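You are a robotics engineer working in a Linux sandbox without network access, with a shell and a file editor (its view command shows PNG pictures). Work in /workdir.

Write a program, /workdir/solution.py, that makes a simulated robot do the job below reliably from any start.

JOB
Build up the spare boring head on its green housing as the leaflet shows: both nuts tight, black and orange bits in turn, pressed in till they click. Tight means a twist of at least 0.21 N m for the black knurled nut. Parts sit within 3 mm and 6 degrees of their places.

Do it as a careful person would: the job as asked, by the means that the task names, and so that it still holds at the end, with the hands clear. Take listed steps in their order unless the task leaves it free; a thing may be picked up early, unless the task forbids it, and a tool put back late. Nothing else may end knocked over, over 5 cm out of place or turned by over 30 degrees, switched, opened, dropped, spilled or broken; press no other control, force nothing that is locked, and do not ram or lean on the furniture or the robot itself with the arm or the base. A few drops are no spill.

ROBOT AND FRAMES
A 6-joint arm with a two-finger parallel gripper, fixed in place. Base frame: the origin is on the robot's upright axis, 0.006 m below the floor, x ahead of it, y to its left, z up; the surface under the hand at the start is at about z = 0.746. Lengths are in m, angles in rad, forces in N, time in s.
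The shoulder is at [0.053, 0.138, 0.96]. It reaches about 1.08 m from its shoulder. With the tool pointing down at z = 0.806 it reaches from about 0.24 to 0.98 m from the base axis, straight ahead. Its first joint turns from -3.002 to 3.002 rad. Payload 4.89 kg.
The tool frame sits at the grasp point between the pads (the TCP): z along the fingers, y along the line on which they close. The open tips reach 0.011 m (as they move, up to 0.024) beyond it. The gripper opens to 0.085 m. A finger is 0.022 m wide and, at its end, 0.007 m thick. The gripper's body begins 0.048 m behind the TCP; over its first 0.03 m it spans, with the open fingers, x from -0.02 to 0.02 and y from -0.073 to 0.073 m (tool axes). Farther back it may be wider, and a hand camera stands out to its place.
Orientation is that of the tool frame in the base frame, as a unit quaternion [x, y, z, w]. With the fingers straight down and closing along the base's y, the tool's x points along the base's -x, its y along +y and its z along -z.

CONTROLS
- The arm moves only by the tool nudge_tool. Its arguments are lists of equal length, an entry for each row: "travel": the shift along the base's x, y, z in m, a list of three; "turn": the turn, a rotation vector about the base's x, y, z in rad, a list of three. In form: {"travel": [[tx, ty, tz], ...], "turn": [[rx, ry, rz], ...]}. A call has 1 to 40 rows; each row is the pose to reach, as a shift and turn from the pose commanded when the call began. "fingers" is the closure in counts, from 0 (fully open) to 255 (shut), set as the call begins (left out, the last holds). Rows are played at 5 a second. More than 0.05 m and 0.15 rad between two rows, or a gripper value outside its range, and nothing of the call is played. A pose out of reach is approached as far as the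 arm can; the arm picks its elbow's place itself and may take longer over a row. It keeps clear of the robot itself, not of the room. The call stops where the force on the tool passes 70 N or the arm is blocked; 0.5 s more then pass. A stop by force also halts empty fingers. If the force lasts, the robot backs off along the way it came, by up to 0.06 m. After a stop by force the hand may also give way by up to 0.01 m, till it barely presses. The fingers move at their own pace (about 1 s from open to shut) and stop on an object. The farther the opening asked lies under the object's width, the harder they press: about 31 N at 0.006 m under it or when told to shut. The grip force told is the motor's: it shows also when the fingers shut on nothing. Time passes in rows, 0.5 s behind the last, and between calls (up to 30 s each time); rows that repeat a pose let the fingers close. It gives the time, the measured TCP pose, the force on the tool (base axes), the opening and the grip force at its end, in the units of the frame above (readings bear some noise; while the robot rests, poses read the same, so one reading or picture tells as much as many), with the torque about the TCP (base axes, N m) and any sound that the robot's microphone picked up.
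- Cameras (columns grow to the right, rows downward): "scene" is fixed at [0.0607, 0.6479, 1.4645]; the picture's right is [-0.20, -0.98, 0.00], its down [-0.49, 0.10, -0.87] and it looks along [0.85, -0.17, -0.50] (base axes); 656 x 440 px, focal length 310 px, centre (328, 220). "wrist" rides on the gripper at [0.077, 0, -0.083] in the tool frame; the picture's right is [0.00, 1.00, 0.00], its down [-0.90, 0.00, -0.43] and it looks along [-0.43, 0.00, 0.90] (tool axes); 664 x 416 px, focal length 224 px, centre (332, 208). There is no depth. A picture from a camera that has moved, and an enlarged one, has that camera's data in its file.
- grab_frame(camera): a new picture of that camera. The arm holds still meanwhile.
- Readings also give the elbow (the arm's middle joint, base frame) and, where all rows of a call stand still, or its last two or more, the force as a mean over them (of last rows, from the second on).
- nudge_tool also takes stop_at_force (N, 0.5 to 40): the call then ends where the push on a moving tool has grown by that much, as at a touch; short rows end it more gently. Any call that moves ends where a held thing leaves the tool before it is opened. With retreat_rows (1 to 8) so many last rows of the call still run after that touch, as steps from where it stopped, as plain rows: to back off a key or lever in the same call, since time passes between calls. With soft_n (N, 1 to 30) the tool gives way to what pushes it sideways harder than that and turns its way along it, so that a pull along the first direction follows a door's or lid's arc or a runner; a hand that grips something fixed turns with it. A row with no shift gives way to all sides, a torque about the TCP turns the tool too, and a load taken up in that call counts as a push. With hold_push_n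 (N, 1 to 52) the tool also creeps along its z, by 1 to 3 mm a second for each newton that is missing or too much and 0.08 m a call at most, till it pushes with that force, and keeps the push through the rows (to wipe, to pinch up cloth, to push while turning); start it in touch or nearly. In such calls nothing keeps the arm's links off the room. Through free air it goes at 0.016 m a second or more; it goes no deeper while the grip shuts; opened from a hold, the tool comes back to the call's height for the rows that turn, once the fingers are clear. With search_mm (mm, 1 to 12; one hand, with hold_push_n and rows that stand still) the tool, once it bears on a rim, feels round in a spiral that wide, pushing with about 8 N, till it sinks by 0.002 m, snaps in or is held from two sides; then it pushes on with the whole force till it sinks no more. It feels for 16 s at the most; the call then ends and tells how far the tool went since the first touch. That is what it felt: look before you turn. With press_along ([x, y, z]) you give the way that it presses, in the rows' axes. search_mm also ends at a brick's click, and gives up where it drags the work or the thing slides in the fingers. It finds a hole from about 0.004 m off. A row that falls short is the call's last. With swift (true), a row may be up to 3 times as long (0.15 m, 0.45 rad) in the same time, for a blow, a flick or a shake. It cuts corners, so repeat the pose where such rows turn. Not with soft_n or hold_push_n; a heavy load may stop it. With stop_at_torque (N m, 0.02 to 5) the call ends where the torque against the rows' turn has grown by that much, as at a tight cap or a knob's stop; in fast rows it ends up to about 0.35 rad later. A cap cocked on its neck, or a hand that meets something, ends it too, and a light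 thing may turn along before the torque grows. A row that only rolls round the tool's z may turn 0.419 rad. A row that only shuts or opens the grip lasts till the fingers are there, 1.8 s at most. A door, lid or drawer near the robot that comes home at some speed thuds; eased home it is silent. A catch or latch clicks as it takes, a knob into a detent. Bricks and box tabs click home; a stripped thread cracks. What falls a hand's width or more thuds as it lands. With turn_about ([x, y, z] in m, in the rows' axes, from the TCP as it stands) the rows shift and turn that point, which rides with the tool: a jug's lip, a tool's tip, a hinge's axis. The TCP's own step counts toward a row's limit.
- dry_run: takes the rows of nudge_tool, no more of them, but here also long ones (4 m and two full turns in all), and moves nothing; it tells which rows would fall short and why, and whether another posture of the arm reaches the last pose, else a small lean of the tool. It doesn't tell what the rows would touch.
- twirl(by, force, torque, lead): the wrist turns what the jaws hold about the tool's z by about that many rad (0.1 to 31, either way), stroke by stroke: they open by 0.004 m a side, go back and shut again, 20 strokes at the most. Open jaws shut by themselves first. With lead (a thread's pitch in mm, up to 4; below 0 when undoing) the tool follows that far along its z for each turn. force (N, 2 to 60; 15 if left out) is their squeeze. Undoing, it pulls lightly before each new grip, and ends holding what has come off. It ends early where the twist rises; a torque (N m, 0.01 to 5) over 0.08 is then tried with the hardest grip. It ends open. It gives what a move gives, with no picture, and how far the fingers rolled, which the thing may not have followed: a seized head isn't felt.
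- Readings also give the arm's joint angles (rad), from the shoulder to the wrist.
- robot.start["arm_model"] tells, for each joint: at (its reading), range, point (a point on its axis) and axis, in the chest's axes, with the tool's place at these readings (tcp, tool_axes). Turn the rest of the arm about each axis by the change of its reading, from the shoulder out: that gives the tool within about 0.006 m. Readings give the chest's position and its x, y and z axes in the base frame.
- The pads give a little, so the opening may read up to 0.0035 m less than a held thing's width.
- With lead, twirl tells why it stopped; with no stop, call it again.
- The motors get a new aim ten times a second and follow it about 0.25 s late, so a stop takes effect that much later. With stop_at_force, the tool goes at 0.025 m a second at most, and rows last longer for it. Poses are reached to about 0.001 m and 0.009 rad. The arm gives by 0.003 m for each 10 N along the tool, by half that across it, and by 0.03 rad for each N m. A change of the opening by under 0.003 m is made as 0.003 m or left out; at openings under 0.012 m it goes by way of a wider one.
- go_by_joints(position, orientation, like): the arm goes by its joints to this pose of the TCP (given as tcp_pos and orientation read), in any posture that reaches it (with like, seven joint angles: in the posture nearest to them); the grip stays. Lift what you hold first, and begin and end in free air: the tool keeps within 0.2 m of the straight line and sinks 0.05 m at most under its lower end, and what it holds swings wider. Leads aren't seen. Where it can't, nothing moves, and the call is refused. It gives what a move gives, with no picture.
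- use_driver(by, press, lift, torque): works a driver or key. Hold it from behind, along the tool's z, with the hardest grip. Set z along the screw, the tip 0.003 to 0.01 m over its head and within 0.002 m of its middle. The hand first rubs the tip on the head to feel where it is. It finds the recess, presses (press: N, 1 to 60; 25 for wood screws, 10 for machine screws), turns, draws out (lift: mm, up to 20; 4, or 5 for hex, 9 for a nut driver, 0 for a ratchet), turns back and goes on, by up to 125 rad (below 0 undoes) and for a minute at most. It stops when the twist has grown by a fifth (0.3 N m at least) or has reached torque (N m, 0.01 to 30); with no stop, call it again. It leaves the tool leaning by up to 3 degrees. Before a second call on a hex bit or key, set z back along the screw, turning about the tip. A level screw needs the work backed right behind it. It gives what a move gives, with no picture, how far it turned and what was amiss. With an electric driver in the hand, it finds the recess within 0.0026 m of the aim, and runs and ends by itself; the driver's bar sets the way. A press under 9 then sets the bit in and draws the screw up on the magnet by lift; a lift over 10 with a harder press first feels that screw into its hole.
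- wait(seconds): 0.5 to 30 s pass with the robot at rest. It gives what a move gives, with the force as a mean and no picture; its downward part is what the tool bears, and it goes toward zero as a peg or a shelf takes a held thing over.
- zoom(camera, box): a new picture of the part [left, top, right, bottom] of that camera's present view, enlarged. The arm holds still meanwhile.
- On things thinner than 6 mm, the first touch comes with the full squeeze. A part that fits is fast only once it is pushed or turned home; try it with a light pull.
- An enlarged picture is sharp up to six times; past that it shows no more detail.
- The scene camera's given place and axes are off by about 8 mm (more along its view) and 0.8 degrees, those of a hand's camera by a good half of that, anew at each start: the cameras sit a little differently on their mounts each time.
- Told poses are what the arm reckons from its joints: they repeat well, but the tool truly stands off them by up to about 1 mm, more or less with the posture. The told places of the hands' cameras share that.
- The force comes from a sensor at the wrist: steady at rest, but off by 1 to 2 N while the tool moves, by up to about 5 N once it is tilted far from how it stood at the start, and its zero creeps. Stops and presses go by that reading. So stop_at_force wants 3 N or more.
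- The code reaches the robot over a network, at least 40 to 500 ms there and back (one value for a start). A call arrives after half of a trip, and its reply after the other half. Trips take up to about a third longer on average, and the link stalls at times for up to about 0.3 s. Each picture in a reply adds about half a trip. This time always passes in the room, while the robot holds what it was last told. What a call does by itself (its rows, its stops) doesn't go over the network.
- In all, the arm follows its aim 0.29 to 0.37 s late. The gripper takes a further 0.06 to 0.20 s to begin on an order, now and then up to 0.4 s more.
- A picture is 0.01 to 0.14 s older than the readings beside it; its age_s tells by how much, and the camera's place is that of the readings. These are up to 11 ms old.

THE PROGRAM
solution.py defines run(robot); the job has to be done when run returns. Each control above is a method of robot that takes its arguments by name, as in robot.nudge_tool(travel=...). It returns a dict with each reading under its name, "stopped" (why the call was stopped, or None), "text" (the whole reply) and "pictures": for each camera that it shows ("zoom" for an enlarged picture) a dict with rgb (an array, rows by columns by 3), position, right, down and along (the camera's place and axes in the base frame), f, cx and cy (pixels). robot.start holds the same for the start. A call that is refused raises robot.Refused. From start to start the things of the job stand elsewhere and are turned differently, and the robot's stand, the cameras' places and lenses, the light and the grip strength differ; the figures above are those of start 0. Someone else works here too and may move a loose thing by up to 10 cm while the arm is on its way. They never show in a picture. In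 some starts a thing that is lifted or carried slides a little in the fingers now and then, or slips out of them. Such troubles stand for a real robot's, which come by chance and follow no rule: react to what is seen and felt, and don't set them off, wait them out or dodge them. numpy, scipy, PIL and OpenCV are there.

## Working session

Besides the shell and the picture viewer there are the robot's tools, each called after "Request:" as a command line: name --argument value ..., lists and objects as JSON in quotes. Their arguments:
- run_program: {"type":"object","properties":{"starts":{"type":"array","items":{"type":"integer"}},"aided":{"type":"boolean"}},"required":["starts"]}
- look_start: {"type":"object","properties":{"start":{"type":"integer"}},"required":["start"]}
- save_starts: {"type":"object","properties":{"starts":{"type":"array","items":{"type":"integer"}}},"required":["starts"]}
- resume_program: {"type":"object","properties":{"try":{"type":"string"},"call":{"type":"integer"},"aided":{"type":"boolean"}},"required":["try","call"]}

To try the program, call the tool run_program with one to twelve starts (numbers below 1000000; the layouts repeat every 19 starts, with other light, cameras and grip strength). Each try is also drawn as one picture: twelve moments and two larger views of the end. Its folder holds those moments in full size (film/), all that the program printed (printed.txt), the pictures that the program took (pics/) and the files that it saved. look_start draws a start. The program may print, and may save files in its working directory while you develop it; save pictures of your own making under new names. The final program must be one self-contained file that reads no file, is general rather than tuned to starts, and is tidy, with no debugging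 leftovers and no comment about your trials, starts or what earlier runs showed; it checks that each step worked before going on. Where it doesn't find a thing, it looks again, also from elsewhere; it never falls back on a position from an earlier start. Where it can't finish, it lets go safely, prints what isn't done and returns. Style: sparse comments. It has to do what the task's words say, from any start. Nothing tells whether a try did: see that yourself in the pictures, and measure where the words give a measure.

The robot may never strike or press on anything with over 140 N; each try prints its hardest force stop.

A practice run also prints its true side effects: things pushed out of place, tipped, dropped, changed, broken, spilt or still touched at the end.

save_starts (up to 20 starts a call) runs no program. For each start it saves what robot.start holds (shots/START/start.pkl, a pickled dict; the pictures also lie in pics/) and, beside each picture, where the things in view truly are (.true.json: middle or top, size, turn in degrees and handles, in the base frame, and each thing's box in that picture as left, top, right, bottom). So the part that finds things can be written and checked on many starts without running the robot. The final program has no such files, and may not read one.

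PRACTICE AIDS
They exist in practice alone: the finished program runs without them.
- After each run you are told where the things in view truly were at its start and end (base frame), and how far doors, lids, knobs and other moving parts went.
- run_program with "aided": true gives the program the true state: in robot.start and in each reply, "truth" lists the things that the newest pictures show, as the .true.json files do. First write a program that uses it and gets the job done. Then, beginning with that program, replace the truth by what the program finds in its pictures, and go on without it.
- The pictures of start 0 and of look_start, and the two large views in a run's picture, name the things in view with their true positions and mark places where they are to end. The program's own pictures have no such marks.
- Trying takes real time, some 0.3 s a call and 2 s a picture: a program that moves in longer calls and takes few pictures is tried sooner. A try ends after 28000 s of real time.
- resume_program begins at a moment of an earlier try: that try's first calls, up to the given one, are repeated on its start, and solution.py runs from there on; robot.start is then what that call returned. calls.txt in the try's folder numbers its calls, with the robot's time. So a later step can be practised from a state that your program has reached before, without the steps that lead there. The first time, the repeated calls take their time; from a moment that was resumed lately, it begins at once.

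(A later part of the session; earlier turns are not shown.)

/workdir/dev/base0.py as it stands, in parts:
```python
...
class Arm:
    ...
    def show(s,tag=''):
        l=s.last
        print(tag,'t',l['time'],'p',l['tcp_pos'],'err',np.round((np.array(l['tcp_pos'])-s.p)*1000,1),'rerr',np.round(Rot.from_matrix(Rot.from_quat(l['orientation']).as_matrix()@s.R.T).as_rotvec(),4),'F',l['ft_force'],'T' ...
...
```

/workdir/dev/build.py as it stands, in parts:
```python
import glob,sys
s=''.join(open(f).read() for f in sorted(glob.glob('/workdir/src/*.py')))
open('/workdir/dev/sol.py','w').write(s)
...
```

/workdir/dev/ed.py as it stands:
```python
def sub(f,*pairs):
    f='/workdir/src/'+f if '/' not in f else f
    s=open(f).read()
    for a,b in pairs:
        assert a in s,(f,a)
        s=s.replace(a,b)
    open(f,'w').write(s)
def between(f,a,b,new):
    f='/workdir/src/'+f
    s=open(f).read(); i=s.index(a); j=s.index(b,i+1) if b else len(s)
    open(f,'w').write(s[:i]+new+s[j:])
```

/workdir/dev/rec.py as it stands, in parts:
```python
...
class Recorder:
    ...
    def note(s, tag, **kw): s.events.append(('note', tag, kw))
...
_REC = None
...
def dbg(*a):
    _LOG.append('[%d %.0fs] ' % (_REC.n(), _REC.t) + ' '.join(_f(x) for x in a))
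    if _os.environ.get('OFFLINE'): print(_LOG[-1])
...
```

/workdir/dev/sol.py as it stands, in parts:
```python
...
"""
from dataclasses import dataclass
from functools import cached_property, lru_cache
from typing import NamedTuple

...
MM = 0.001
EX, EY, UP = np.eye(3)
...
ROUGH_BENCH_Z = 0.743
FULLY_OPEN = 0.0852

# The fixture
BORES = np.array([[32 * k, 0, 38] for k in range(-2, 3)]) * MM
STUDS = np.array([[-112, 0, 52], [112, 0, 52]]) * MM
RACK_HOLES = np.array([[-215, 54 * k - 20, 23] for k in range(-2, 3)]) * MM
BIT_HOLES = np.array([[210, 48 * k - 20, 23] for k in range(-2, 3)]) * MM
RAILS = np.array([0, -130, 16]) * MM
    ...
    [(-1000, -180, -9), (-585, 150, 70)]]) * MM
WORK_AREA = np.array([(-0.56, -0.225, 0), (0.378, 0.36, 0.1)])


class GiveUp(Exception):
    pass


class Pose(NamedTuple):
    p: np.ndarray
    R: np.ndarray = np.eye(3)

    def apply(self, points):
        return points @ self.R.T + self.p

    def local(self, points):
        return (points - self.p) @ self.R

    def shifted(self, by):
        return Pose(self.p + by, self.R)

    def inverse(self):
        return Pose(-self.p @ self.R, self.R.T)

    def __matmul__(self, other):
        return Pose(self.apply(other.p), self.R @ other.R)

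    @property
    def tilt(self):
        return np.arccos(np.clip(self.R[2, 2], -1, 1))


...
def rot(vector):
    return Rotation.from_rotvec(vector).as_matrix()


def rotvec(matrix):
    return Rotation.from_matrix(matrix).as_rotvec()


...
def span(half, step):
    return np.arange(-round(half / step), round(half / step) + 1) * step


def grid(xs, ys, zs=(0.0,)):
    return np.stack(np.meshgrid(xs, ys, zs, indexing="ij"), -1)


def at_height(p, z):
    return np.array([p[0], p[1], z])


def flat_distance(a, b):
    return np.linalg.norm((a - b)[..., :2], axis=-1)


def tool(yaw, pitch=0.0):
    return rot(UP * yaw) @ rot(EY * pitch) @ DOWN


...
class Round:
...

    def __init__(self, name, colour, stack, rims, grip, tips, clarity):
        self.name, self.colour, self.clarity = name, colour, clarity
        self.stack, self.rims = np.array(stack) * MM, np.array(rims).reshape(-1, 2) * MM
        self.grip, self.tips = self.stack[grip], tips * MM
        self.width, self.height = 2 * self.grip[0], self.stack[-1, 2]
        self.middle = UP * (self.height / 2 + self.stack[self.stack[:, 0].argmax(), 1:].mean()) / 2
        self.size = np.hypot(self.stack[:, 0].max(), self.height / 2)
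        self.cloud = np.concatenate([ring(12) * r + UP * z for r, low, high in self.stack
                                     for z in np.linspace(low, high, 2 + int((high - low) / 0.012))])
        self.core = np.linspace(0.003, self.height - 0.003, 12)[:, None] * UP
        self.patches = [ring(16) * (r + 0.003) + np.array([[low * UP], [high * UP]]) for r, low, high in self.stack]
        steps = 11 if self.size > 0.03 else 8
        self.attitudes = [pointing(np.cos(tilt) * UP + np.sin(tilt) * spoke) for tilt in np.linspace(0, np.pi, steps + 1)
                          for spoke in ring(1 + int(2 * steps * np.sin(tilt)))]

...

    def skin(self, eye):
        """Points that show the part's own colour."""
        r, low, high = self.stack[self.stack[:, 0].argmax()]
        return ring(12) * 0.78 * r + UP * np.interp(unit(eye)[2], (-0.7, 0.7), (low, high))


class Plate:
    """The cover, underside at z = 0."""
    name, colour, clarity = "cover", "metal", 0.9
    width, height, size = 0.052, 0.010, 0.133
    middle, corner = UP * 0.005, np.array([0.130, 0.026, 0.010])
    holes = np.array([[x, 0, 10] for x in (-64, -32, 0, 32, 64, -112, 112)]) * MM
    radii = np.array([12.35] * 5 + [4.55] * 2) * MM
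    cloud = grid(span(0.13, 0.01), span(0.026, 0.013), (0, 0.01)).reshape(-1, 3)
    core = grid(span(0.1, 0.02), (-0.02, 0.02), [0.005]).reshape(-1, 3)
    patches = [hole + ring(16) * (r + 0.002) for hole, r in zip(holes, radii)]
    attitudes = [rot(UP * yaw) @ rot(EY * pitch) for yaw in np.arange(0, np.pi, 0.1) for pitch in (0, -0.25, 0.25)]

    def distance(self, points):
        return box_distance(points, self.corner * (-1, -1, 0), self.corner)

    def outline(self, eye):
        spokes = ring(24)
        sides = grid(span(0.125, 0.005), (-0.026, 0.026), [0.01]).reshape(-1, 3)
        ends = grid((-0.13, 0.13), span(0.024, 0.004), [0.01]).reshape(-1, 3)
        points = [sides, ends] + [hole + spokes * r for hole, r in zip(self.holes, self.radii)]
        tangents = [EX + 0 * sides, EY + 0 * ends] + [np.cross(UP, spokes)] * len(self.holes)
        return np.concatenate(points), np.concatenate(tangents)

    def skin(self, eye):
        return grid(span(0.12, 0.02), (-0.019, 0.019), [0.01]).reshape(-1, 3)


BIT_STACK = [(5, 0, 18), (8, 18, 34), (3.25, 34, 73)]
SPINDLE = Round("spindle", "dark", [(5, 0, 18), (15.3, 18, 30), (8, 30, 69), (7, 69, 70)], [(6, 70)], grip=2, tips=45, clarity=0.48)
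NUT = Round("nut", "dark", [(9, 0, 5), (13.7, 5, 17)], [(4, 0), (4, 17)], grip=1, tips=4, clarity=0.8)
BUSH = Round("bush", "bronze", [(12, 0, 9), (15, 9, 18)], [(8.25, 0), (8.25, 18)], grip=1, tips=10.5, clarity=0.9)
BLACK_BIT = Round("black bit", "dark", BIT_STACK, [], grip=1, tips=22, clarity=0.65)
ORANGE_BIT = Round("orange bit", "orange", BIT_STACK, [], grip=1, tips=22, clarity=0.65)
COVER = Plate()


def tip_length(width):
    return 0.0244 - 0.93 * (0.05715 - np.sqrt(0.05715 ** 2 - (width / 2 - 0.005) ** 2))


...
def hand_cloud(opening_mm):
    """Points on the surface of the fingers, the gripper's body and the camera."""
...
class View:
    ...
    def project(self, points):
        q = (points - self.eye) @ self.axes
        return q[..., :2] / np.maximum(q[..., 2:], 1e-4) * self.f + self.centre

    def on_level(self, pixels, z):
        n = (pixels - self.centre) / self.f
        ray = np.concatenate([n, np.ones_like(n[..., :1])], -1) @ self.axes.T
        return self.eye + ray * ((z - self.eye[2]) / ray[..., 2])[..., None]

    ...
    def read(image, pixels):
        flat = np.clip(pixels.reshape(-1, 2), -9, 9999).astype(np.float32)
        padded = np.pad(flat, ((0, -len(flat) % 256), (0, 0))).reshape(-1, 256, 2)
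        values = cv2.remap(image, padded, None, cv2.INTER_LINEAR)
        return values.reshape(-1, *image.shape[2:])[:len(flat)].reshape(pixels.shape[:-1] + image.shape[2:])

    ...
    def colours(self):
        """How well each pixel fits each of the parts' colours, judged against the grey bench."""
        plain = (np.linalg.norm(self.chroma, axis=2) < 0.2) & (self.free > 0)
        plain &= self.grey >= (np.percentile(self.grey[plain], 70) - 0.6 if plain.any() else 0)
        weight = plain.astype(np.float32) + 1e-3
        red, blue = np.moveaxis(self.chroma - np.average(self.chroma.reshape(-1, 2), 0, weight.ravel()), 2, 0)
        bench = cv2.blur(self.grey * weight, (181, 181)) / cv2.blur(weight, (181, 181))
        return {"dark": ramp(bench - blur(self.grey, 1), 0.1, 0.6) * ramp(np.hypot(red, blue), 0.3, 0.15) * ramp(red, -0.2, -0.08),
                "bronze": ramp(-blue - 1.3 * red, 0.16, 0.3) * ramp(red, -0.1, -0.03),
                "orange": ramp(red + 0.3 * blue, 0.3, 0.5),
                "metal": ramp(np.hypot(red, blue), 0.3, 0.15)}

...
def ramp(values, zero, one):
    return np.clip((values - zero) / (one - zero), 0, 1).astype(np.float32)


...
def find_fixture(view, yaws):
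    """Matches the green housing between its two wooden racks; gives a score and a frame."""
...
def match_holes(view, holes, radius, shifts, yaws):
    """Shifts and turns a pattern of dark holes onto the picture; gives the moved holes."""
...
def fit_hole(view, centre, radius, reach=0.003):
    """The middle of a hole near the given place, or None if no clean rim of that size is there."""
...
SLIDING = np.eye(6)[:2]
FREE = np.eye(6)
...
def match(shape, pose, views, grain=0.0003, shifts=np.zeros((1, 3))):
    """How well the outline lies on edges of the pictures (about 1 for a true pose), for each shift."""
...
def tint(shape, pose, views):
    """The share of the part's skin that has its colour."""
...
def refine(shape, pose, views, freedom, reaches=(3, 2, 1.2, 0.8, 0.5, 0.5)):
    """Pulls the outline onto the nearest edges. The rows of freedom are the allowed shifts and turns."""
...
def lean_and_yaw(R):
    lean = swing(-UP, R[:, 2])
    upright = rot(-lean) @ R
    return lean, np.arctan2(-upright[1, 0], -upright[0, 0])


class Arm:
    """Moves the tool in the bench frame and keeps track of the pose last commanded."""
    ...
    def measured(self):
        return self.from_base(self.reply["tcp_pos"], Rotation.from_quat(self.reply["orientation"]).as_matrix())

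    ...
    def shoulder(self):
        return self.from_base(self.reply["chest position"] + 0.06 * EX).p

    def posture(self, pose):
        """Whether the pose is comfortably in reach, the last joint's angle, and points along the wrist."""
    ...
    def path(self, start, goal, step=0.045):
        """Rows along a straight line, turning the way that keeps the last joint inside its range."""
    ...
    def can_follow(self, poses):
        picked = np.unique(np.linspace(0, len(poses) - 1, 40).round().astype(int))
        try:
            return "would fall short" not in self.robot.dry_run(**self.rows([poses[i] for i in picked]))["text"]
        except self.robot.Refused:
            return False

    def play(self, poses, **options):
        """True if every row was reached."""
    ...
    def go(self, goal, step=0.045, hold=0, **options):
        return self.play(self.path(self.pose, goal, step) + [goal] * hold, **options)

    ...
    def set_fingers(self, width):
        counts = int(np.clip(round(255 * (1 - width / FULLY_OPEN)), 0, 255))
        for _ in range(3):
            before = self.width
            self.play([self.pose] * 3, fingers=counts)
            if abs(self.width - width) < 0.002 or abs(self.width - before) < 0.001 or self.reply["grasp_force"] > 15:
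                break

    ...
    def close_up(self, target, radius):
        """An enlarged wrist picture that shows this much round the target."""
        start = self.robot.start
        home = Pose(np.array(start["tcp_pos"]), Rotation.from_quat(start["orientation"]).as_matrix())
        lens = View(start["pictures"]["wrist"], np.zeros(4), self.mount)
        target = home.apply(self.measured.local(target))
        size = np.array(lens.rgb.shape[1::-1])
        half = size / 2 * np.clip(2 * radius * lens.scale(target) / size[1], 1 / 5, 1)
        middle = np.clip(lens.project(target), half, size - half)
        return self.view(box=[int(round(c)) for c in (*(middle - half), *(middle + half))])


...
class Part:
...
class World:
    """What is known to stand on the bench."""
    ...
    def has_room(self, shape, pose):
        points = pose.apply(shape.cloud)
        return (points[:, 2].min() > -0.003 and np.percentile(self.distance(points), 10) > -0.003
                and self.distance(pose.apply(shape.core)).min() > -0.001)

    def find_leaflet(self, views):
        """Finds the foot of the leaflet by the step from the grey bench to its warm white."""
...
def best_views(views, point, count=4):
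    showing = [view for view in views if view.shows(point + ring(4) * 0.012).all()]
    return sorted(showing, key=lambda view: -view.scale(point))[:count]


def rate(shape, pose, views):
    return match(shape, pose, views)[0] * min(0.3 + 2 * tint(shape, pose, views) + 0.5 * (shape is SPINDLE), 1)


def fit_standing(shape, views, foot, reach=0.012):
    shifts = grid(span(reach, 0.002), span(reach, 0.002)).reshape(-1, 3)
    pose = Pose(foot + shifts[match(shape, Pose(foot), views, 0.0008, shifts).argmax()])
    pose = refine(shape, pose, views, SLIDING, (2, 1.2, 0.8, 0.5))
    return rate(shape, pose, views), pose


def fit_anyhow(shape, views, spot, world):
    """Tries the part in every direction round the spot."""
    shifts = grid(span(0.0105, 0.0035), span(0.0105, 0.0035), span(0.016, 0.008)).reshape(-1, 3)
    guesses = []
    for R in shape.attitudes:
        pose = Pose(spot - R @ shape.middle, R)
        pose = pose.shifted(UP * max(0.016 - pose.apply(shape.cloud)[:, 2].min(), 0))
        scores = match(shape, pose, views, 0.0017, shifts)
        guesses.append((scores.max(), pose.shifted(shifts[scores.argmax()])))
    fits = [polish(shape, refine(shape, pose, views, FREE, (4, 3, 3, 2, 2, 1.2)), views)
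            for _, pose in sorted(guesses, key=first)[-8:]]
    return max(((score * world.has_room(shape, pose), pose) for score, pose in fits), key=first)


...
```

```bash
cd /workdir && cat > src/50_hand.py <<'E'

def crowding(clearance):
    return np.inf if clearance < 0.001 else 1.5 * max(1 - clearance / 0.009, 0) ** 2


def round_grasps(shape, pose):
    """Ways to take a turned part across its gripped cylinder: (cost, hand pose)."""
    axis = pose.R[:, 2]
    part = Pose(pose.p, rot(UP * np.arctan2(axis[1], axis[0])) @ rot(EY * pose.tilt))
    line = np.arange(*shape.grip[1:], MM)[:, None] * UP
    tip = tip_length(shape.width)
    shut_hand = hand_cloud(round(shape.width / MM) + 3)
    for lean in span(np.pi, np.pi / 24)[1:]:
        corner = 0.011 * (abs(np.cos(lean)) + abs(np.sin(lean)))
        usual = np.interp(abs(lean), (1.0, 2.1), (shape.tips + corner, shape.grip[2] - 0.002 - corner))
        for deeper, outward in product((0, 0.003, 0.006, -0.004, -0.008), (0, 0.003, 0.006, 0.009)):
            R = tool(0, lean)
            hand = Pose(UP * (usual - deeper) + EX * np.sign(lean) * outward + R[:, 2] * (0.011 - tip), R)
            x, _, z = hand.local(line).T
            contact = np.sum((abs(x) < 0.011) & (z < tip) & (z > tip - 0.037))
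            if contact < 5 or shape.distance(hand.apply(shut_hand)).min() < 0.001:
                continue
            cost = lean ** 2 + 0.25 * (abs(lean) > shape.lean) + 15 * (abs(deeper) + outward) + 2 / min(contact, 16)
            for yaw in span(np.pi, np.pi / 18)[1:]:
                placed = part @ Pose(np.zeros(3), spin(yaw)) @ hand
                slant = np.pi - placed.tilt
                if slant < MOST_SLANT:
                    yield cost + slant ** 2 + 2 * placed.R[2, 1] ** 2, placed


def cover_grasps(pose):
    for along, tips, yaw in product(span(0.04, 0.01), (0.003, 0.005), (0, np.pi)):
        hand = Pose(EX * along + UP * (tips + tip_length(COVER.width)), tool(yaw))
        yield 15 * abs(along) + 50 * tips, pose @ hand


class Hand:
    """Carries parts about without touching anything else."""

    def __init__(self, arm, world):
        self.arm, self.world = arm, world
        self.load = None
        self.grip = self.seen_grip = None

    def cloud(self, opening=None):
        points = hand_cloud(round((opening or self.arm.width) / MM))
        return np.concatenate([points, self.grip.apply(self.load.cloud)]) if self.load and not opening else points

    def clearance(self, poses, opening=None, without=()):
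        """With an opening given, only the bare hand counts."""
        cloud = self.cloud(opening)
        points = np.array([pose.apply(cloud) for pose in poses])
        wrist = np.array([self.arm.posture(pose)[2] for pose in poses])
        return min(self.world.distance(points, without).min(), 6 * (points[..., 2].min() - 0.001),
                   min(self.world.distance(wrist, limit=0.1).min(), wrist[..., 2].min()) - WRIST_RADIUS)

    def raised(self, pose, floor, opening=None):
        return pose.shifted(UP * max(floor - pose.apply(self.cloud(opening))[:, 2].min(), 0))

    def travel(self, goal):
        """Up, across and down to the goal; False if there is no clear way."""
        arm = self.arm
        for detour, floor in product((0, 0.4), (TRAVEL_FLOOR, 0.1, 0.12, 0.16, 0.2, 0.28)):
            stops = [arm.pose, self.raised(arm.pose, floor), self.raised(goal, floor), goal]
            across = arm.path(*stops[1:3], step=0.015)
            if detour:
                halfway = across[len(across) // 2]
                stops.insert(2, halfway.shifted(detour * at_height(RAILS - halfway.p, 0)))
                across = arm.path(*stops[1:3], step=0.015) + arm.path(*stops[2:4], step=0.015)
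            if min(self.clearance(across[k:k + 4]) for k in range(0, len(across), 4)) < 0.008:
                continue
            legs = [arm.path(a, b, 0.03 if self.load else 0.045) for a, b in zip(stops, stops[1:])
                    if not (np.allclose(a.p, b.p) and np.allclose(a.R, b.R))]
            if not legs or arm.can_follow(sum(legs, [])):
                for leg in legs:
                    self.follow(leg)
                return True
        return False

    def follow(self, poses, **options):
        if not self.arm.play(poses, **options):
            self.check_load()
            raise Mishap("the arm was stopped on its way")

    def rise(self, floor=TRAVEL_FLOOR):
        self.arm.go(self.raised(self.arm.pose, floor), step=0.03)

    def choose(self, options, width, without=(), accept=lambda pose: True):
        """The cheapest of the (cost, hand pose) options that is clear and in reach, with an opening for it."""
        best = np.inf, None, None
        roll_now = self.arm.posture(self.arm.pose)[1]
        for cost, pose in sorted(options, key=first):
            if cost >= best[0]:
                break
            fine, roll, _ = self.arm.posture(pose)
            above = pose.shifted(UP * 0.085)
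            if not (fine and self.arm.posture(above)[0]):
                continue
            cost += 0.01 * abs(roll - roll_now) + 0.03 * max(abs(roll) - 1.7, 0)
            for extra, spare in ((0, 0.012), (0.15, 0.006)):
                if cost + extra < best[0]:
                    total = cost + extra + crowding(self.clearance([pose], width + spare, without))
                    way_in = [pose.shifted(UP * z) for z in (0.008, 0.016, 0.028, 0.045)]
                    if total < best[0] and self.clearance(way_in, width + spare) > 0.001 and accept(pose):
                        best = total, pose, width + spare
        return best[1:]

    def plan_grasp(self, part):
        options = cover_grasps(part.pose) if part.shape is COVER else round_grasps(part.shape, part.pose)
        return self.choose(options, part.shape.width, without=[part])

    def plan_put(self, places, accept=lambda pose: True):
        """A hand pose that puts the load at one of the places, turned any way about the upright."""
        yaws = (0, np.pi) if self.load is COVER else span(np.pi, np.pi / 12)[1:]
        options = [(0.03 * k, Pose(place.p, spin(yaw) @ place.R) @ self.grip.inverse())
                   for k, place in enumerate(places) for yaw in yaws]
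        return self.choose(options, self.load.width, accept=accept)

    def take(self, part, grasp):
        shape, arm = part.shape, self.arm
        self.steady(Pose(at_height(grasp.p, arm.pose.p[2]), grasp.R), 0.0008)
        self.world.parts.remove(part)
        self.follow(arm.path(arm.pose, arm.pose.shifted(UP * (grasp.p[2] - arm.pose.p[2])), 0.01), stop_at_force=8)
        arm.set_fingers(0)
        grip = arm.measured.inverse() @ part.pose
        axis = grip.R[:, 2]
        R = rot(EY * np.arctan2(axis[0], axis[2]))
        held = UP * shape.grip[1:].mean()
        self.load, self.grip = shape, Pose(grip.apply(held) * (1, 0, 1) - R @ held, R)
        self.check_load()
        self.seen_grip = self.sight_load(self.grip, search=False)[1]

    def check_load(self):
        if self.load:
            self.arm.play([self.arm.pose] * 2)
            if not -0.0045 < self.arm.width - self.load.width < 0.0025:
                raise Mishap(f"the {self.load.name} isn't properly in the fingers")

    def sight_load(self, grip, search):
        """Fits the load between the pads, where it can only slide and pivot; gives the gain in fit too."""
        shape, hand = self.load, self.arm.measured
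        x, y, z = hand.R.T
        freedom = np.array([[*x, 0, 0, 0], [*y, 0, 0, 0], [*z, 0, 0, 0], [0, 0, 0, *y]])
        expected = hand @ grip
        middle = expected.apply(shape.middle)
        views = [self.arm.close_up(middle, min(shape.size + 0.012, 0.075))]
        guesses = []
        if search:
            shifts = grid(span(0.009, 0.001), [0], span(0.014, 0.002) + 0.008).reshape(-1, 3) @ hand.R.T
            for angle in span(0.7, 0.07):
                R = rot(y * angle) @ expected.R
                pose = Pose(middle - R @ shape.middle, R)
                scores = match(shape, pose, views, 0.0005, shifts)
                guesses.append((scores.max(), pose.shifted(shifts[scores.argmax()])))
        poses = [expected] + [pose for _, pose in sorted(guesses, key=first)[-4:]]
        poses = [refine(shape, pose, views, freedom, (1.2, 0.8, 0.8, 0.5, 0.5, 0.5)) for pose in poses]
        score, pose = max(((match(shape, pose, views)[0], pose) for pose in poses), key=first)
        return score - match(shape, expected, views)[0], hand.inverse() @ pose

    def load_has_slid(self):
        self.check_load()
        gain, seen = self.sight_load(self.seen_grip, search=True)
        if gain < 0.12:
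            return False
        self.grip, self.seen_grip = seen @ self.seen_grip.inverse() @ self.grip, seen
        return True

    @property
    def lean(self):
        return np.pi - self.grip.tilt

    def steady(self, goal, tolerance=0.0004):
        """Small orders get lost in the joints, so the goal is approached afresh until it is met."""
        for k in range(6):
            self.follow(self.arm.path(self.arm.pose, goal.shifted(UP * 0.0012 * (k % 2)), 0.01))
            if flat_distance(self.arm.measured.p, goal.p) < tolerance:
                break

    def bring(self, places, entry, accept=lambda pose: True):
        """Carries the load to just over where it first meets its place; gives the hand's final pose."""
        for _ in range(4):
            goal, self.opening = self.plan_put(places, accept)
            if goal is None:
                return None
            over = goal.shifted(UP * (entry + 0.022))
            if np.linalg.norm(over.p - self.arm.pose.p) < 0.02 and np.allclose(over.R, self.arm.pose.R, atol=0.15):
                self.follow(self.arm.path(self.arm.pose, over, 0.01))
            elif not self.travel(over):
                return None
            if not self.load_has_slid():
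                self.steady(goal.shifted(UP * (entry + 0.005)))
                return goal
        return None

    def lower(self, goal, force=6):
        """Goes straight down till the load bears; gives the height left over the goal."""
        arm = self.arm
        arm.shift(UP * (goal.p[2] - 0.001 - force / 2000 - arm.pose.p[2]), step=0.004, stop_at_force=force)
        self.check_load()
        return arm.measured.p[2] - goal.p[2]

    def insert(self, goal, short=0.0025):
        """Lowers the load into its place, feeling round for the way in where it sticks."""
        arm = self.arm
        for width in (2, 4, 6):
            if self.lower(goal) < short:
                return True
            arm.play([arm.pose] * 2, hold_push_n=8, search_mm=width, press_along=[0, 0, -1])
            arm.shift(UP * 0.001)
        return self.lower(goal) < short

    def release(self):
        """Lets go of the load where it is."""
        part = Part(self.load, self.arm.measured @ self.grip)
        self.arm.set_fingers(self.opening)
        self.load = None
        self.world.parts.append(part)
        return part

    def free_spots(self):
        spots = grid(np.arange(-0.4, 0.31, 0.025), np.arange(-0.15, 0.17, 0.025)).reshape(-1, 3)
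        room = self.world.distance(spots + UP * 0.008, limit=0.065)
        cost = (-10 * room + flat_distance(spots, self.arm.pose.p)
                + 5 * np.clip(abs(flat_distance(spots, self.arm.shoulder) - 0.62) - 0.16, 0, None))
        return spots[room > 0.03][np.argsort(cost[room > 0.03])[:15]]

    def park(self):
        """Sets the load down so that it can be taken better: upright if the hand can slant so far, else lying."""
        shape, goal = self.load, None
        if shape is COVER:
            goal = self.bring([Pose(RAILS)], 0)
        elif self.lean < MOST_SLANT and shape in (NUT, BUSH):
            goal = self.bring([Pose(spot) for spot in self.free_spots()], 0)
        elif self.lean < MOST_SLANT:
            feet = [foot for foot in RACK_FEET if self.world.distance(foot + UP * 0.04) > 0.018
                    and self.arm.posture(Pose(foot + UP * 0.16, tool(np.pi / 2)))[0]]
            feet.sort(key=lambda foot: flat_distance(foot, self.arm.pose.p))
            goal = self.bring([Pose(foot) for foot in feet], 0.018)
            if goal and not self.insert(goal):
                goal = None
        if goal is None and shape is not COVER:
            level = np.ptp(shape.cloud[:, 0]) / 2 + 0.006
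            lying = [Pose(at_height(spot, level), rot(EY * np.pi / 2) @ spin(turn))
                     for spot in self.free_spots() for turn in (0, np.pi)]
            goal = self.bring(lying, 0, self.can_be_righted) or self.bring(lying, 0)
        if goal is None:
            raise GiveUp(f"there is no place to set the {shape.name} down")
        self.lower(goal.shifted(-UP * 0.008), force=4)
        part = self.release()
        self.rise()
        return part

    def can_be_righted(self, hand):
        pose = hand @ self.grip
        grasp, _ = self.plan_grasp(Part(self.load, pose))
        return grasp is not None and -grasp.R[:, 2] @ pose.R[:, 2] > np.cos(MOST_SLANT - 0.1)

E
cat > src/60_eyes.py <<'E'

class Eyes:
    """Finds the fixture and keeps the stock of parts up to date."""

    def __init__(self, arm, world, hand):
        self.arm, self.world, self.hand = arm, world, hand

    def look(self, target, radius, distance, yaw=np.pi / 2, pitch=0.0, ahead=0.01):
        """A picture of the target from as near the wanted direction as the arm manages."""
        if self.arm.width < 0.08:
            self.arm.set_fingers(FULLY_OPEN)
        changes = product(span(2.8, 0.35), span(0.75, 0.15))
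        for turn, nod in sorted(changes, key=lambda change: 0.6 * abs(change[0]) + abs(change[1])):
            R = tool(yaw + turn, pitch + nod)
            pose = self.hand.raised(Pose(target - R @ (ahead, 0, distance), R), TRAVEL_FLOOR)
            if self.arm.posture(pose)[0] and self.hand.clearance([pose]) > 0.012 and self.hand.travel(pose):
                return self.arm.close_up(target, radius)
        return None

    def locate_fixture(self):
        arm = self.arm
        all_round = span(np.pi, 0.052)
        for shift in ((0, 0, 0.1), (-0.1, 0.15, 0), (0.1, -0.3, 0), (0, 0.15, 0)):
            score, frame = find_fixture(arm.view("scene"), all_round)
            if score < 0.45:
                score, frame = find_fixture(arm.view(), all_round)
            if score > 0.45:
                break
            arm.shift(np.array(shift))
        else:
            raise GiveUp("the green housing wasn't found")
        arm.frame = frame
        arm.go(Pose(np.array([0, -0.04, 0.3]), tool(np.pi / 2)), fingers=0)
        _, arm.frame = find_fixture(arm.view().place(np.zeros(4), arm.mount), frame[3] + span(0.16, 0.02))

    def calibrate(self):
        """Sees the bores from all round, to fix both the bench frame and the camera's seat on the hand."""
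        arm, sightings = self.arm, []

        def misfit(x):
            errors = [(view.place(x[:4], x[4:]).on_level(pixels, holes[:, 2]) - holes)[:, :2].ravel() / MM
                      for view, holes, pixels in sightings]
            return np.concatenate(errors + [15 * x[4:], [15 * (x[2] - ROUGH_BENCH_Z)]])

        def sight(view, shifts, yaws):
            rims = [fit_hole(view, guess, BORE_RADIUS) for guess in match_holes(view, BORES, BORE_RADIUS, shifts, yaws)]
            found = [k for k, rim in enumerate(rims) if rim is not None]
            if len(found) >= 3:
                sightings.append((view, BORES[found], view.project(np.array([rims[k] for k in found]))))
                x = least_squares(misfit, np.r_[arm.frame, arm.mount], loss="soft_l1", f_scale=0.3, x_scale=MM).x
                arm.frame, arm.mount = x[:4], x[4:]

        far = grid(span(0.04, 0.002), span(0.03, 0.002), span(0.04, 0.008)), span(0.06, 0.02)
        near = grid(span(0.012, 0.001), span(0.012, 0.001)), [0]
        sight(arm.close_up(BORES[2], 0.09), *far)
        for along, yaw, pitch, distance, ahead in CALIBRATION_LOOKS:
            view = self.look(BORES[2] + EX * along, 0.075, distance, np.radians(yaw), pitch, ahead)
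            if view:
                sight(view, *(near if sightings else far))
        if len(sightings) < 6 or np.median(abs(misfit(np.r_[arm.frame, arm.mount]))) > 0.35:
            raise GiveUp("the housing's bores couldn't be measured")

    def survey(self, targets):
        views = [self.look(np.array([x, y, 0]), 0.195, 0.26, ahead=0.04) for x, y, *_ in targets]
        return [view for view in views if view]

    def missing(self, shape):
        return STOCK[shape] - sum(part.shape is shape for part in self.world.parts)

    def admit(self, shape, fits):
        for score, pose in sorted(fits, key=first, reverse=True):
            if score > SURE and self.missing(shape) and self.world.has_room(shape, pose):
                self.world.parts.append(Part(shape, pose))

    def take_stock(self, views):
        """Forgets loose parts that the pictures no longer show, and notes those that stand upright."""
        world = self.world
        for part in [part for part in world.parts if not part.fitted]:
            near = best_views(views, part.middle)
            if len(near) > 1 and rate(part.shape, refine(part.shape, part.pose, near, SLIDING, (1, 1)), near) < 0.55:
                world.parts.remove(part)
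        for shape in filter(self.missing, STOCK):
            feet = [RAILS] if shape is COVER else [] if shape in (NUT, BUSH) else list(RACK_FEET)
            reaches = [0.002] * len(feet)
            if shape in (SPINDLE, NUT, BUSH):
                feet += [at_height(spot, 0) for spot in world.spots(shape.colour, views, 35)]
            sights = [best_views(views, foot + shape.middle) for foot in feet]
            self.admit(shape, [fit_standing(shape, near, foot, reach)
                               for foot, near, reach in zip(feet, sights, reaches + [0.012] * 35) if len(near) > 1])

    def inspect(self, shape, middle):
        """Fits a part that may lie in any way, from close pictures round it; gives a score and its pose."""
        outward = np.arctan2(*(middle - self.arm.shoulder)[1::-1])
        views = [self.look(middle, shape.size * 0.7 + 0.035, 0.1 + shape.size / 2, outward + turn, -0.1)
                 for turn in (-1.5, 0, 1.5)]
        views = [view for view in views if view]
        if len(views) < 2:
            return 0, None
        score, pose = fit_anyhow(shape, views, middle, self.world)
        if pose.tilt < 0.1 and abs(pose.p[2]) < 0.0025 and shape is not COVER:
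            return fit_standing(shape, views, at_height(pose.p, 0), 0.002)
        return score, pose

    def hunt(self, shape, views):
        """Looks for parts that have fallen over or lie on something."""
        sights = [(spot, best_views(views, spot, 3)) for spot in self.world.spots(shape.colour, views, 10)]
        fits = [fit_anyhow(shape, near, spot, self.world) for spot, near in sights if len(near) > 1]
        for score, pose in sorted(fits, key=first, reverse=True)[:3]:
            if score > 0.45 and self.missing(shape) and self.world.has_room(shape, pose):
                self.admit(shape, [self.inspect(shape, pose.apply(shape.middle))])

    def search(self, views):
        self.take_stock(views)
        for shape in filter(self.missing, STOCK):
            self.hunt(shape, views)

    def search_near(self, place):
        targets = [np.clip(place[:2] + offset, (-0.36, -0.1), (0.3, 0.16))
                   for offset in ((-0.09, -0.04), (0, 0.07), (0.09, -0.04))]
        self.search(self.survey(targets))
        if any(map(self.missing, STOCK)):
            self.search(self.survey(SURVEY))

    def heights(self, seats):
        """For each seat, the pose of the part that stands in it or just over it, or None."""
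        poses = []
        for group in [[seat] for seat in seats] if seats[0].shape is NUT else [seats]:
            middles = np.array([seat.foot + seat.shape.middle for seat in group])
            radius = 0.4 * np.ptp(middles[:, 0]) + 0.7 * group[0].shape.size + 0.015
            views = [self.look(middles.mean(0), radius, 0.13, yaw, -0.3) for yaw in (1.1, 2.04)]
            views = [view for view in views if view]
            for seat in group:
                shifts = grid(span(0.001, 0.0005), span(0.001, 0.0005), np.arange(-0.003, 0.04, 0.0005)).reshape(-1, 3)
                pose = Pose(seat.foot + shifts[match(seat.shape, Pose(seat.foot), views, shifts=shifts).argmax()])
                pose = refine(seat.shape, pose, views, FREE if seat.shape is COVER else FREE[:3], (0.8, 0.5, 0.5))
                poses.append(pose if rate(seat.shape, pose, views) > 0.5 else None)
        return poses

E
cat > src/70_job.py <<'E'

@dataclass(eq=False)
class Seat:
    """The place of a part's foot, and how far over it the part first meets something on its way in."""
    shape: object
    foot: np.ndarray
    entry: float
    part: Part = None
    done: bool = False


class Job:
    def __init__(self, robot):
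        self.arm, self.world = Arm(robot), World()
        self.hand = Hand(self.arm, self.world)
        self.eyes = Eyes(self.arm, self.world, self.hand)
        self.steps = [
            [Seat(SPINDLE, at_height(bore, 0.020), 0.018) for bore in BORES[::-1]],
            [Seat(COVER, UP * 0.052, 0.038)],
            [Seat(NUT, at_height(stud, 0.062), 0.012) for stud in STUDS],
            [Seat(BUSH, at_height(bore, 0.053), 0.037) for bore in BORES],
            [Seat((BLACK_BIT, ORANGE_BIT)[k % 2], at_height(bore, 0.072), 0.018) for k, bore in enumerate(BORES)]]

    def build(self):
        self.eyes.locate_fixture()
        self.eyes.calibrate()
        views = self.eyes.survey(SURVEY)
        self.world.find_leaflet(views)
        self.eyes.search(views)
        for seats in self.steps:
            self.fill(seats)

    def fill(self, seats):
        for _ in range(len(seats) + 10):
            seat = next((seat for seat in seats if not seat.done), None)
            try:
                if seat:
                    self.install(seat)
                elif self.review(seats):
                    return
            except Mishap as mishap:
                print(f"Trying again: {mishap}.")
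                self.recover(seats)
        raise GiveUp("too many attempts went wrong")

    def recover(self, seats):
        place = self.arm.pose.p
        self.let_go()
        if any(flat_distance(place, seat.foot) < 0.04 for seat in seats):
            self.review(seats)
        if any(map(self.eyes.missing, STOCK)):
            self.eyes.search_near(place)

    def let_go(self):
        """Empties the hand without dropping anything, and lifts it clear."""
        arm, hand = self.arm, self.hand
        if hand.load and arm.width > 0.004 and (arm.measured @ hand.grip).p[2] > 0.03:
            hand.park()
        arm.set_fingers(min(max(arm.width, 0.02) + 0.008, FULLY_OPEN))
        hand.load = None
        hand.rise(0.1)

    def review(self, seats):
        """Looks whether the parts sit in their seats; True if all are done."""
        for seat, pose in zip(seats, self.eyes.heights(seats)):
            if seat.part in self.world.parts:
                self.world.parts.remove(seat.part)
            seat.part = Part(seat.shape, pose, fitted=True) if pose and self.eyes.missing(seat.shape) else None
            if seat.part:
                self.world.parts.append(seat.part)
            home = bool(seat.part) and abs(pose.apply(seat.shape.cloud) - seat.shape.cloud - seat.foot).max() < 0.0025
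            seat.done = home and (seat.done or seat.shape in (SPINDLE, COVER, BUSH))
        return all(seat.done for seat in seats)

    def install(self, seat):
        hand = self.hand
        self.arm.heard.clear()
        if seat.shape in (SPINDLE, COVER, BUSH) or not seat.part:
            goal = self.fetch(seat)
            if not hand.insert(goal, seat.shape.loose):
                raise Mishap(f"the {seat.shape.name} didn't go in")
        if seat.shape is NUT:
            self.tighten(seat)
        elif seat.shape in (BLACK_BIT, ORANGE_BIT):
            self.press_home(seat)
        else:
            self.leave(seat)
        seat.part.pose, seat.done = Pose(seat.foot), True
        hand.rise(seat.foot[2] + seat.shape.height + 0.01)

    def leave(self, seat):
        seat.part = self.hand.release()
        seat.part.fitted = True

    def fetch(self, seat):
        """Brings a part to its seat, setting it down and taking it anew until the grip suits."""
        part, seat.part = seat.part or self.next_loose(seat.shape), None
        for _ in range(5):
            self.pick(part)
            goal = self.hand.lean < seat.shape.lean + 0.03 and self.hand.bring([Pose(seat.foot)], seat.entry)
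            if goal:
                return goal
            part = self.hand.park()
        raise Mishap(f"the {seat.shape.name} couldn't be gripped in a useful way")

    def next_loose(self, shape):
        for offset in ((0, 0), (0.05, 0.04), None):
            loose = [part for part in self.world.parts if part.shape is shape and not part.fitted]
            plans = [(part, *self.hand.plan_grasp(part)) for part in loose]
            rooms = [(min(self.hand.clearance([grasp], opening, [part]), 0.009) + 0.001 * part.pose.tilt
                      - 0.001 * flat_distance(part.middle, self.arm.shoulder), part)
                     for part, grasp, opening in plans if grasp]
            if rooms:
                return max(rooms, key=first)[1]
            if offset:
                self.eyes.search(self.eyes.survey(np.add(SURVEY, offset)))
        raise GiveUp(f"no {shape.name} was found where the hand can take it")

    def pick(self, part):
        arm, hand, shape = self.arm, self.hand, part.shape
        standing = part.pose.tilt < 0.06
        if standing:
            level = min((0, RACK_FEET[0, 2], RAILS[2]), key=lambda z: abs(z - part.pose.p[2]))
            foot = at_height(part.middle, level if abs(level - part.pose.p[2]) < 0.0025 else part.pose.p[2])
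            part.pose = Pose(foot, spin(np.arctan2(part.pose.R[1, 0], part.pose.R[0, 0])))
        else:
            self.world.parts.remove(part)
            score, part.pose = self.eyes.inspect(shape, part.middle)
            if score < 0.6:
                raise Mishap(f"the {shape.name} is no longer where it was")
            self.world.parts.append(part)
        for _ in range(3):
            grasp, hand.opening = hand.plan_grasp(part)
            if grasp is None:
                break
            arm.set_fingers(hand.opening)
            top = part.pose.apply(shape.cloud)[:, 2].max()
            if not hand.travel(hand.raised(grasp, max(top + 0.02, TRAVEL_FLOOR))):
                break
            views, before = [arm.close_up(part.middle, min(shape.size + 0.025, 0.1))], part.pose
            score, part.pose = (fit_standing(shape, views, before.p, 0.008, before.R) if standing
                                else (rate(shape, before, views) + 0.15, before))
            if score < 0.55:
                self.world.parts.remove(part)
                raise Mishap(f"the {shape.name} is no longer where it was")
            if flat_distance(part.pose.p, before.p) < 0.0025:
                return hand.take(part, part.pose @ before.inverse() @ grasp)
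        self.world.parts.remove(part)
        raise Mishap(f"the hand can't get at the {shape.name}")

    def straddle(self, seat, tips, opening):
        """Brings the empty fingers down either side of a part that stands in its seat."""
        arm, hand = self.arm, self.hand
        options = [(0, Pose(at_height(seat.foot, tips + tip_length(opening)), tool(yaw))) for yaw in (0, np.pi)]
        goal, _ = hand.choose(options, seat.shape.width, without=[seat.part])
        arm.set_fingers(opening)
        if goal is None or not hand.travel(goal.shifted(UP * 0.045)):
            raise GiveUp(f"the hand can't get at the {seat.shape.name}")
        hand.follow(arm.path(arm.pose, goal, 0.01), stop_at_force=8)

    def tighten(self, seat):
        arm, hand = self.arm, self.hand
        lowest = seat.foot[2] + 0.008
        if hand.load:
            seat.part, hand.load = Part(NUT, arm.measured @ hand.grip, fitted=True), None
            self.world.parts.append(seat.part)
        else:
            self.straddle(seat, lowest + 0.002, 0.04)
        for turn in (6, 20, 20, 20, 20, 20):
            arm.take(arm.robot.twirl(by=turn, lead=1.5, torque=NUT_TWIST), adopt=True)
            stopped = arm.reply["stopped"]
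            arm.go(Pose(at_height(seat.foot, lowest + 0.002 + tip_length(NUT.width)), tool(lean_and_yaw(arm.pose.R)[1])))
            if stopped and self.bears_twist():
                return
        raise Mishap("the nut didn't come tight")

    def bears_twist(self):
        """Grips the nut hard and turns slowly; True if the twist that is asked for comes about."""
        arm = self.arm
        roll = arm.posture(arm.pose)[1]
        arm.go(Pose(arm.pose.p, spin(max(roll - 2, 0)) @ arm.pose.R))
        arm.set_fingers(0)
        start = arm.pose
        free = arm.play([Pose(start.p, spin(-0.03 * k) @ start.R) for k in range(1, 21)], stop_at_torque=NUT_TWIST)
        arm.set_fingers(0.038)
        return not free

    def press_home(self, seat):
        """Presses a bit in till it clicks: by its collar first, then with the fingertips on its shoulder."""
        arm, hand = self.arm, self.hand
        if hand.load:
            hand.lower(Pose(seat.foot) @ hand.grip.inverse(), force=18)
            self.leave(seat)
        for force in (30, 40, 50):
            if any(sound in heard for heard in arm.heard for sound in ("snap", "click")):
                return
            self.straddle(seat, seat.foot[2] + 0.046, 0.02)
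            arm.set_fingers(0)
            arm.play([arm.pose] * 12, hold_push_n=force)
            arm.set_fingers(0.02)
        if arm.measured.p[2] - tip_length(0.006) > seat.foot[2] + 0.038:
            raise Mishap("the bit didn't click in")

    def withdraw(self):
        self.let_go()
        self.hand.rise(0.18)
        self.hand.travel(Pose(np.array([0, -0.1, 0.28]), tool(np.pi / 2)))


def run(robot):
    job = Job(robot)
    try:
        job.build()
    except (GiveUp, Mishap, robot.Refused) as reason:
        print(f"Stopping: {reason}.")
    try:
        job.withdraw()
    except (GiveUp, Mishap, robot.Refused) as reason:
        print(f"The hand couldn't be cleared: {reason}.")
    left = Counter(seat.shape.name for seats in job.steps for seat in seats if not seat.done)
    print("Not fitted: " + ", ".join(f"{count} x {name}" for name, count in left.items()) if left
          else "The boring head is built up.")
E
cd dev; python3 - <<'E'
from ed import *
sub('10_head.py',("from dataclasses","from collections import Counter\nfrom dataclasses"),("from typing","from itertools import product\nfrom typing"),
("FULLY_OPEN = 0.0852\n","FULLY_OPEN = 0.0852\nWRIST_RADIUS = 0.06\nTRAVEL_FLOOR = 0.083\nMOST_SLANT = 0.95\nSURE = 0.7\nNUT_TWIST = 0.3\n"))
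between('10_head.py','RACK_HOLES','RAILS','''BORE_RADIUS = 5.22 * MM
RACK_FEET = np.array([[x, pitch * k - 20, 5] for x, pitch in ((-215, 54), (210, 48)) for k in range(-2, 3)]) * MM
''')
sub('10_head.py',("0.36, 0.1)])\n",'''0.36, 0.1)])

SURVEY = [(0, 0.12), (0.15, 0.12), (0.29, 0.12), (0.29, -0.07), (0.15, -0.07), (0, -0.07),
          (-0.17, -0.07), (-0.34, -0.07), (-0.34, 0.12), (-0.17, 0.12)]
# Target along the bores, yaw in degrees, pitch, distance, and the target's offset toward the camera
CALIBRATION_LOOKS = [(0, 90, 0, 0.16, 0.01), (0, 90, 0.6, 0.12, 0.01), (0, 45, -0.15, 0.12, 0.01),
                     (-0.015, 0, 0, 0.09, -0.05), (0, 0, 0, 0.1, 0.06), (0, 135, -0.15, 0.12, 0.01),
                     (0.015, 180, 0, 0.09, -0.05), (0, 180, 0, 0.1, 0.06)]
'''))
sub('20_geom.py',('''class Pose(''','''class Mishap(Exception):
    """Something went wrong that another attempt may put right."""


class Pose('''),('''def rotvec(''','''def spin(angle):
    c, s = np.cos(angle), np.sin(angle)
    return np.array([[c, -s, 0], [s, c, 0], [0, 0, 1]])


def rotvec('''))
import glob,re
for f in glob.glob('/workdir/src/*.py'):
    s=open(f).read(); s=re.sub(r'rot\(UP \* ','spin(',s); s=re.sub(r'rot\(-UP \* ','spin(-',s); open(f,'w').write(s)
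sub('25_shapes.py',("grip, tips, clarity):","grip, tips, clarity, lean, loose=2.5):"),
("self.name, self.colour, self.clarity = name, colour, clarity","self.name, self.colour, self.clarity, self.lean, self.loose = name, colour, clarity, lean, loose * MM"),
("clarity=0.48)","clarity=0.48, lean=0.9)"),("tips=4, clarity=0.8)","tips=4, clarity=0.8, lean=0.03, loose=14)"),("clarity=0.9)","clarity=0.9, lean=0.3)"),("clarity=0.65)","clarity=0.65, lean=0.3, loose=9)"),
('''name, colour, clarity = "cover", "metal", 0.9''','''name, colour, clarity, lean, loose = "cover", "holed", 0.9, 0.3, 0.0025'''),
("    middle, corner = UP * 0.005,","    grip = np.array([0.026, 0, 0.01])\n    middle, corner = UP * 0.005,"),
('''
    def skin(self, eye):
        return grid(span(0.12, 0.02), (-0.019, 0.019), [0.01]).reshape(-1, 3)
''',''),
("COVER = Plate()\n","COVER = Plate()\nSTOCK = {COVER: 1, BLACK_BIT: 3, ORANGE_BIT: 2, BUSH: 5, NUT: 2, SPINDLE: 5}\n"),
("np.linspace(0.003, self.height - 0.003, 12)","np.linspace(0.3, 0.9, 12)[:, None] * self.height * UP #"),)
s=open('/workdir/src/25_shapes.py').read(); s=re.sub(r' #\[:, None\] \* UP','',s); open('/workdir/src/25_shapes.py','w').write(s)
sub('30_view.py',('''"metal": ramp(np.hypot(red, blue), 0.3, 0.15)''','''"holed": ramp(cv2.morphologyEx(self.grey, cv2.MORPH_CLOSE, np.ones((41, 41))) - self.grey, 0.15, 0.5)'''))
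sub('45_world.py',('''    return match(shape, pose, views)[0] * min(0.3 + 2 * tint(shape, pose, views) + 0.5 * (shape is SPINDLE), 1)''',
'''    """The match of the outline, cut down where a part that isn't bare metal lacks its colour."""
    colour = 1 if shape in (SPINDLE, COVER) else min(0.3 + 1.5 * tint(shape, pose, views), 1)
    return match(shape, pose, views, 0.0005 if shape is SPINDLE else 0.0003)[0] * colour'''),
("np.percentile(self.distance(points), 10) > -0.003","np.percentile(self.distance(points), 35) > -0.002"))
between('45_world.py','def fit_standing','def fit_anyhow','''def fit_standing(shape, views, foot, reach, R=np.eye(3)):
    shifts = grid(span(reach, 0.002), span(reach, 0.002)).reshape(-1, 3)
    pose = Pose(foot + shifts[match(shape, Pose(foot, R), views, 0.0008, shifts).argmax()], R)
    pose = refine(shape, pose, views, FREE[[0, 1, 5]] if shape is COVER else SLIDING, (2, 1.2, 0.8, 0.5))
    return rate(shape, pose, views), pose


''')
sub('50_hand.py',("self.grip = self.seen_grip = None","self.grip = self.seen_grip = self.opening = None"))
sub('40_arm.py',('''        start = self.robot.start
''','''        self.play([self.pose])
        start = self.robot.start
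'''))
E
cat > trace.py <<'E'
def _trace(cls, name, show=None, pre=None):
    f = getattr(cls, name)
    def g(self, *a, **k):
        if pre: dbg('>', name, *pre(self, *a, **k))
        r = f(self, *a, **k)
        if show: dbg(name, *show(self, r, *a, **k))
        return r
    setattr(cls, name, g)
def _hp(p):
    if p is None: return 'None'
    l, y = lean_and_yaw(p.R)
    return '(%s yaw %.0f slant %.0f)' % (np.round(p.p * 1000, 1), np.degrees(y), np.degrees(np.linalg.norm(l)))
def _stock(e): return [{s.name: e.missing(s) for s in STOCK if e.missing(s)}]
def _cal(s, r): _REC.note('cal', frame=s.arm.frame, mount=s.arm.mount); return s.arm.frame, s.arm.mount * 1000
_trace(Eyes, 'calibrate', _cal)
_trace(Eyes, 'take_stock', lambda s, r, v: ['missing'] + _stock(s))
_trace(Eyes, 'inspect', lambda s, r, sh, m: (sh.name, m, *r))
_trace(Eyes, 'heights', lambda s, r, seats: [None if p is None else np.round((p.p - q.foot) * 1000, 1) for p, q in zip(r, seats)] + [np.round(_RATES[-len(seats):], 2)])
_trace(Job, 'pick', pre=lambda s, p: (p.shape.name, p.pose))
_trace(Hand, 'take', lambda s, r, p, g: (round(_RATES[-1], 2), p.pose, _hp(g), 'clear', round(s.clearance([g], s.opening) * 1000, 1), 'w', s.arm.width, 'grip', s.grip, 'seen', s.seen_grip))
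def _sl(s, r, grip, search):
    _REC.note('load', shape=s.load.name, grip=tuple(s.grip), seen=tuple(grip), search=search, hand=tuple(s.arm.measured), width=s.arm.width)
    return (round(r[0], 2), 'moved', np.round((r[1].apply(s.load.middle) - grip.apply(s.load.middle)) * 1000, 1), round(np.degrees(rotvec(r[1].R @ grip.R.T)[1]), 1), 'SLID' * int(search and r[0] >= .12))
_trace(Hand, 'sight_load', _sl)
_trace(Hand, 'bring', lambda s, r, *a: (_hp(r), None if r is None else np.round((s.arm.measured.p - r.p) * 1000, 1)))
_trace(Hand, 'lower', lambda s, r, g, force=6: (force, np.round((s.arm.measured.p - g.p) * 1000, 1), np.round(s.arm.force, 1)))
_trace(Hand, 'park', lambda s, r: (r.pose,))
_trace(Job, 'bears_twist', lambda s, r: (r, [(e[2]['ft_torque'][2], e[2]['joint angles'][-1]) for e in _REC.events[-4:] if e[0] != 'note']))
_trace(Job, 'recover', pre=lambda s, seats: ('MISHAP', __import__('sys').exc_info()[1], _hp(s.arm.pose), s.arm.width))
_RATES = []
_rate = rate
def rate(*a):
    _RATES.append(float(_rate(*a))); return _RATES[-1]
E
cat > replay.py <<'E'
import sys,os
os.environ['OFFLINE']='1'
sys.path.insert(0,'/workdir')
import solution
class R:
    class Refused(Exception): pass
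    start=None
solution.REPLAY=(sys.argv[1]+'/events.pkl',int(sys.argv[2]) if len(sys.argv)>2 else 10**9)
solution.run(R())
E
cd ..; grep -n "core = " src/25_shapes.py; python3 dev/build.py dev/rec.py dev/trace.py && python3 -c "import solution" && wc -l dev/sol.py
```

```text
19:        self.core = np.linspace(0.3, 0.9, 12)[:, None] * self.height * UP
74:    core = grid(span(0.1, 0.02), (-0.02, 0.02), [0.005]).reshape(-1, 3)
1389 dev/sol.py
```

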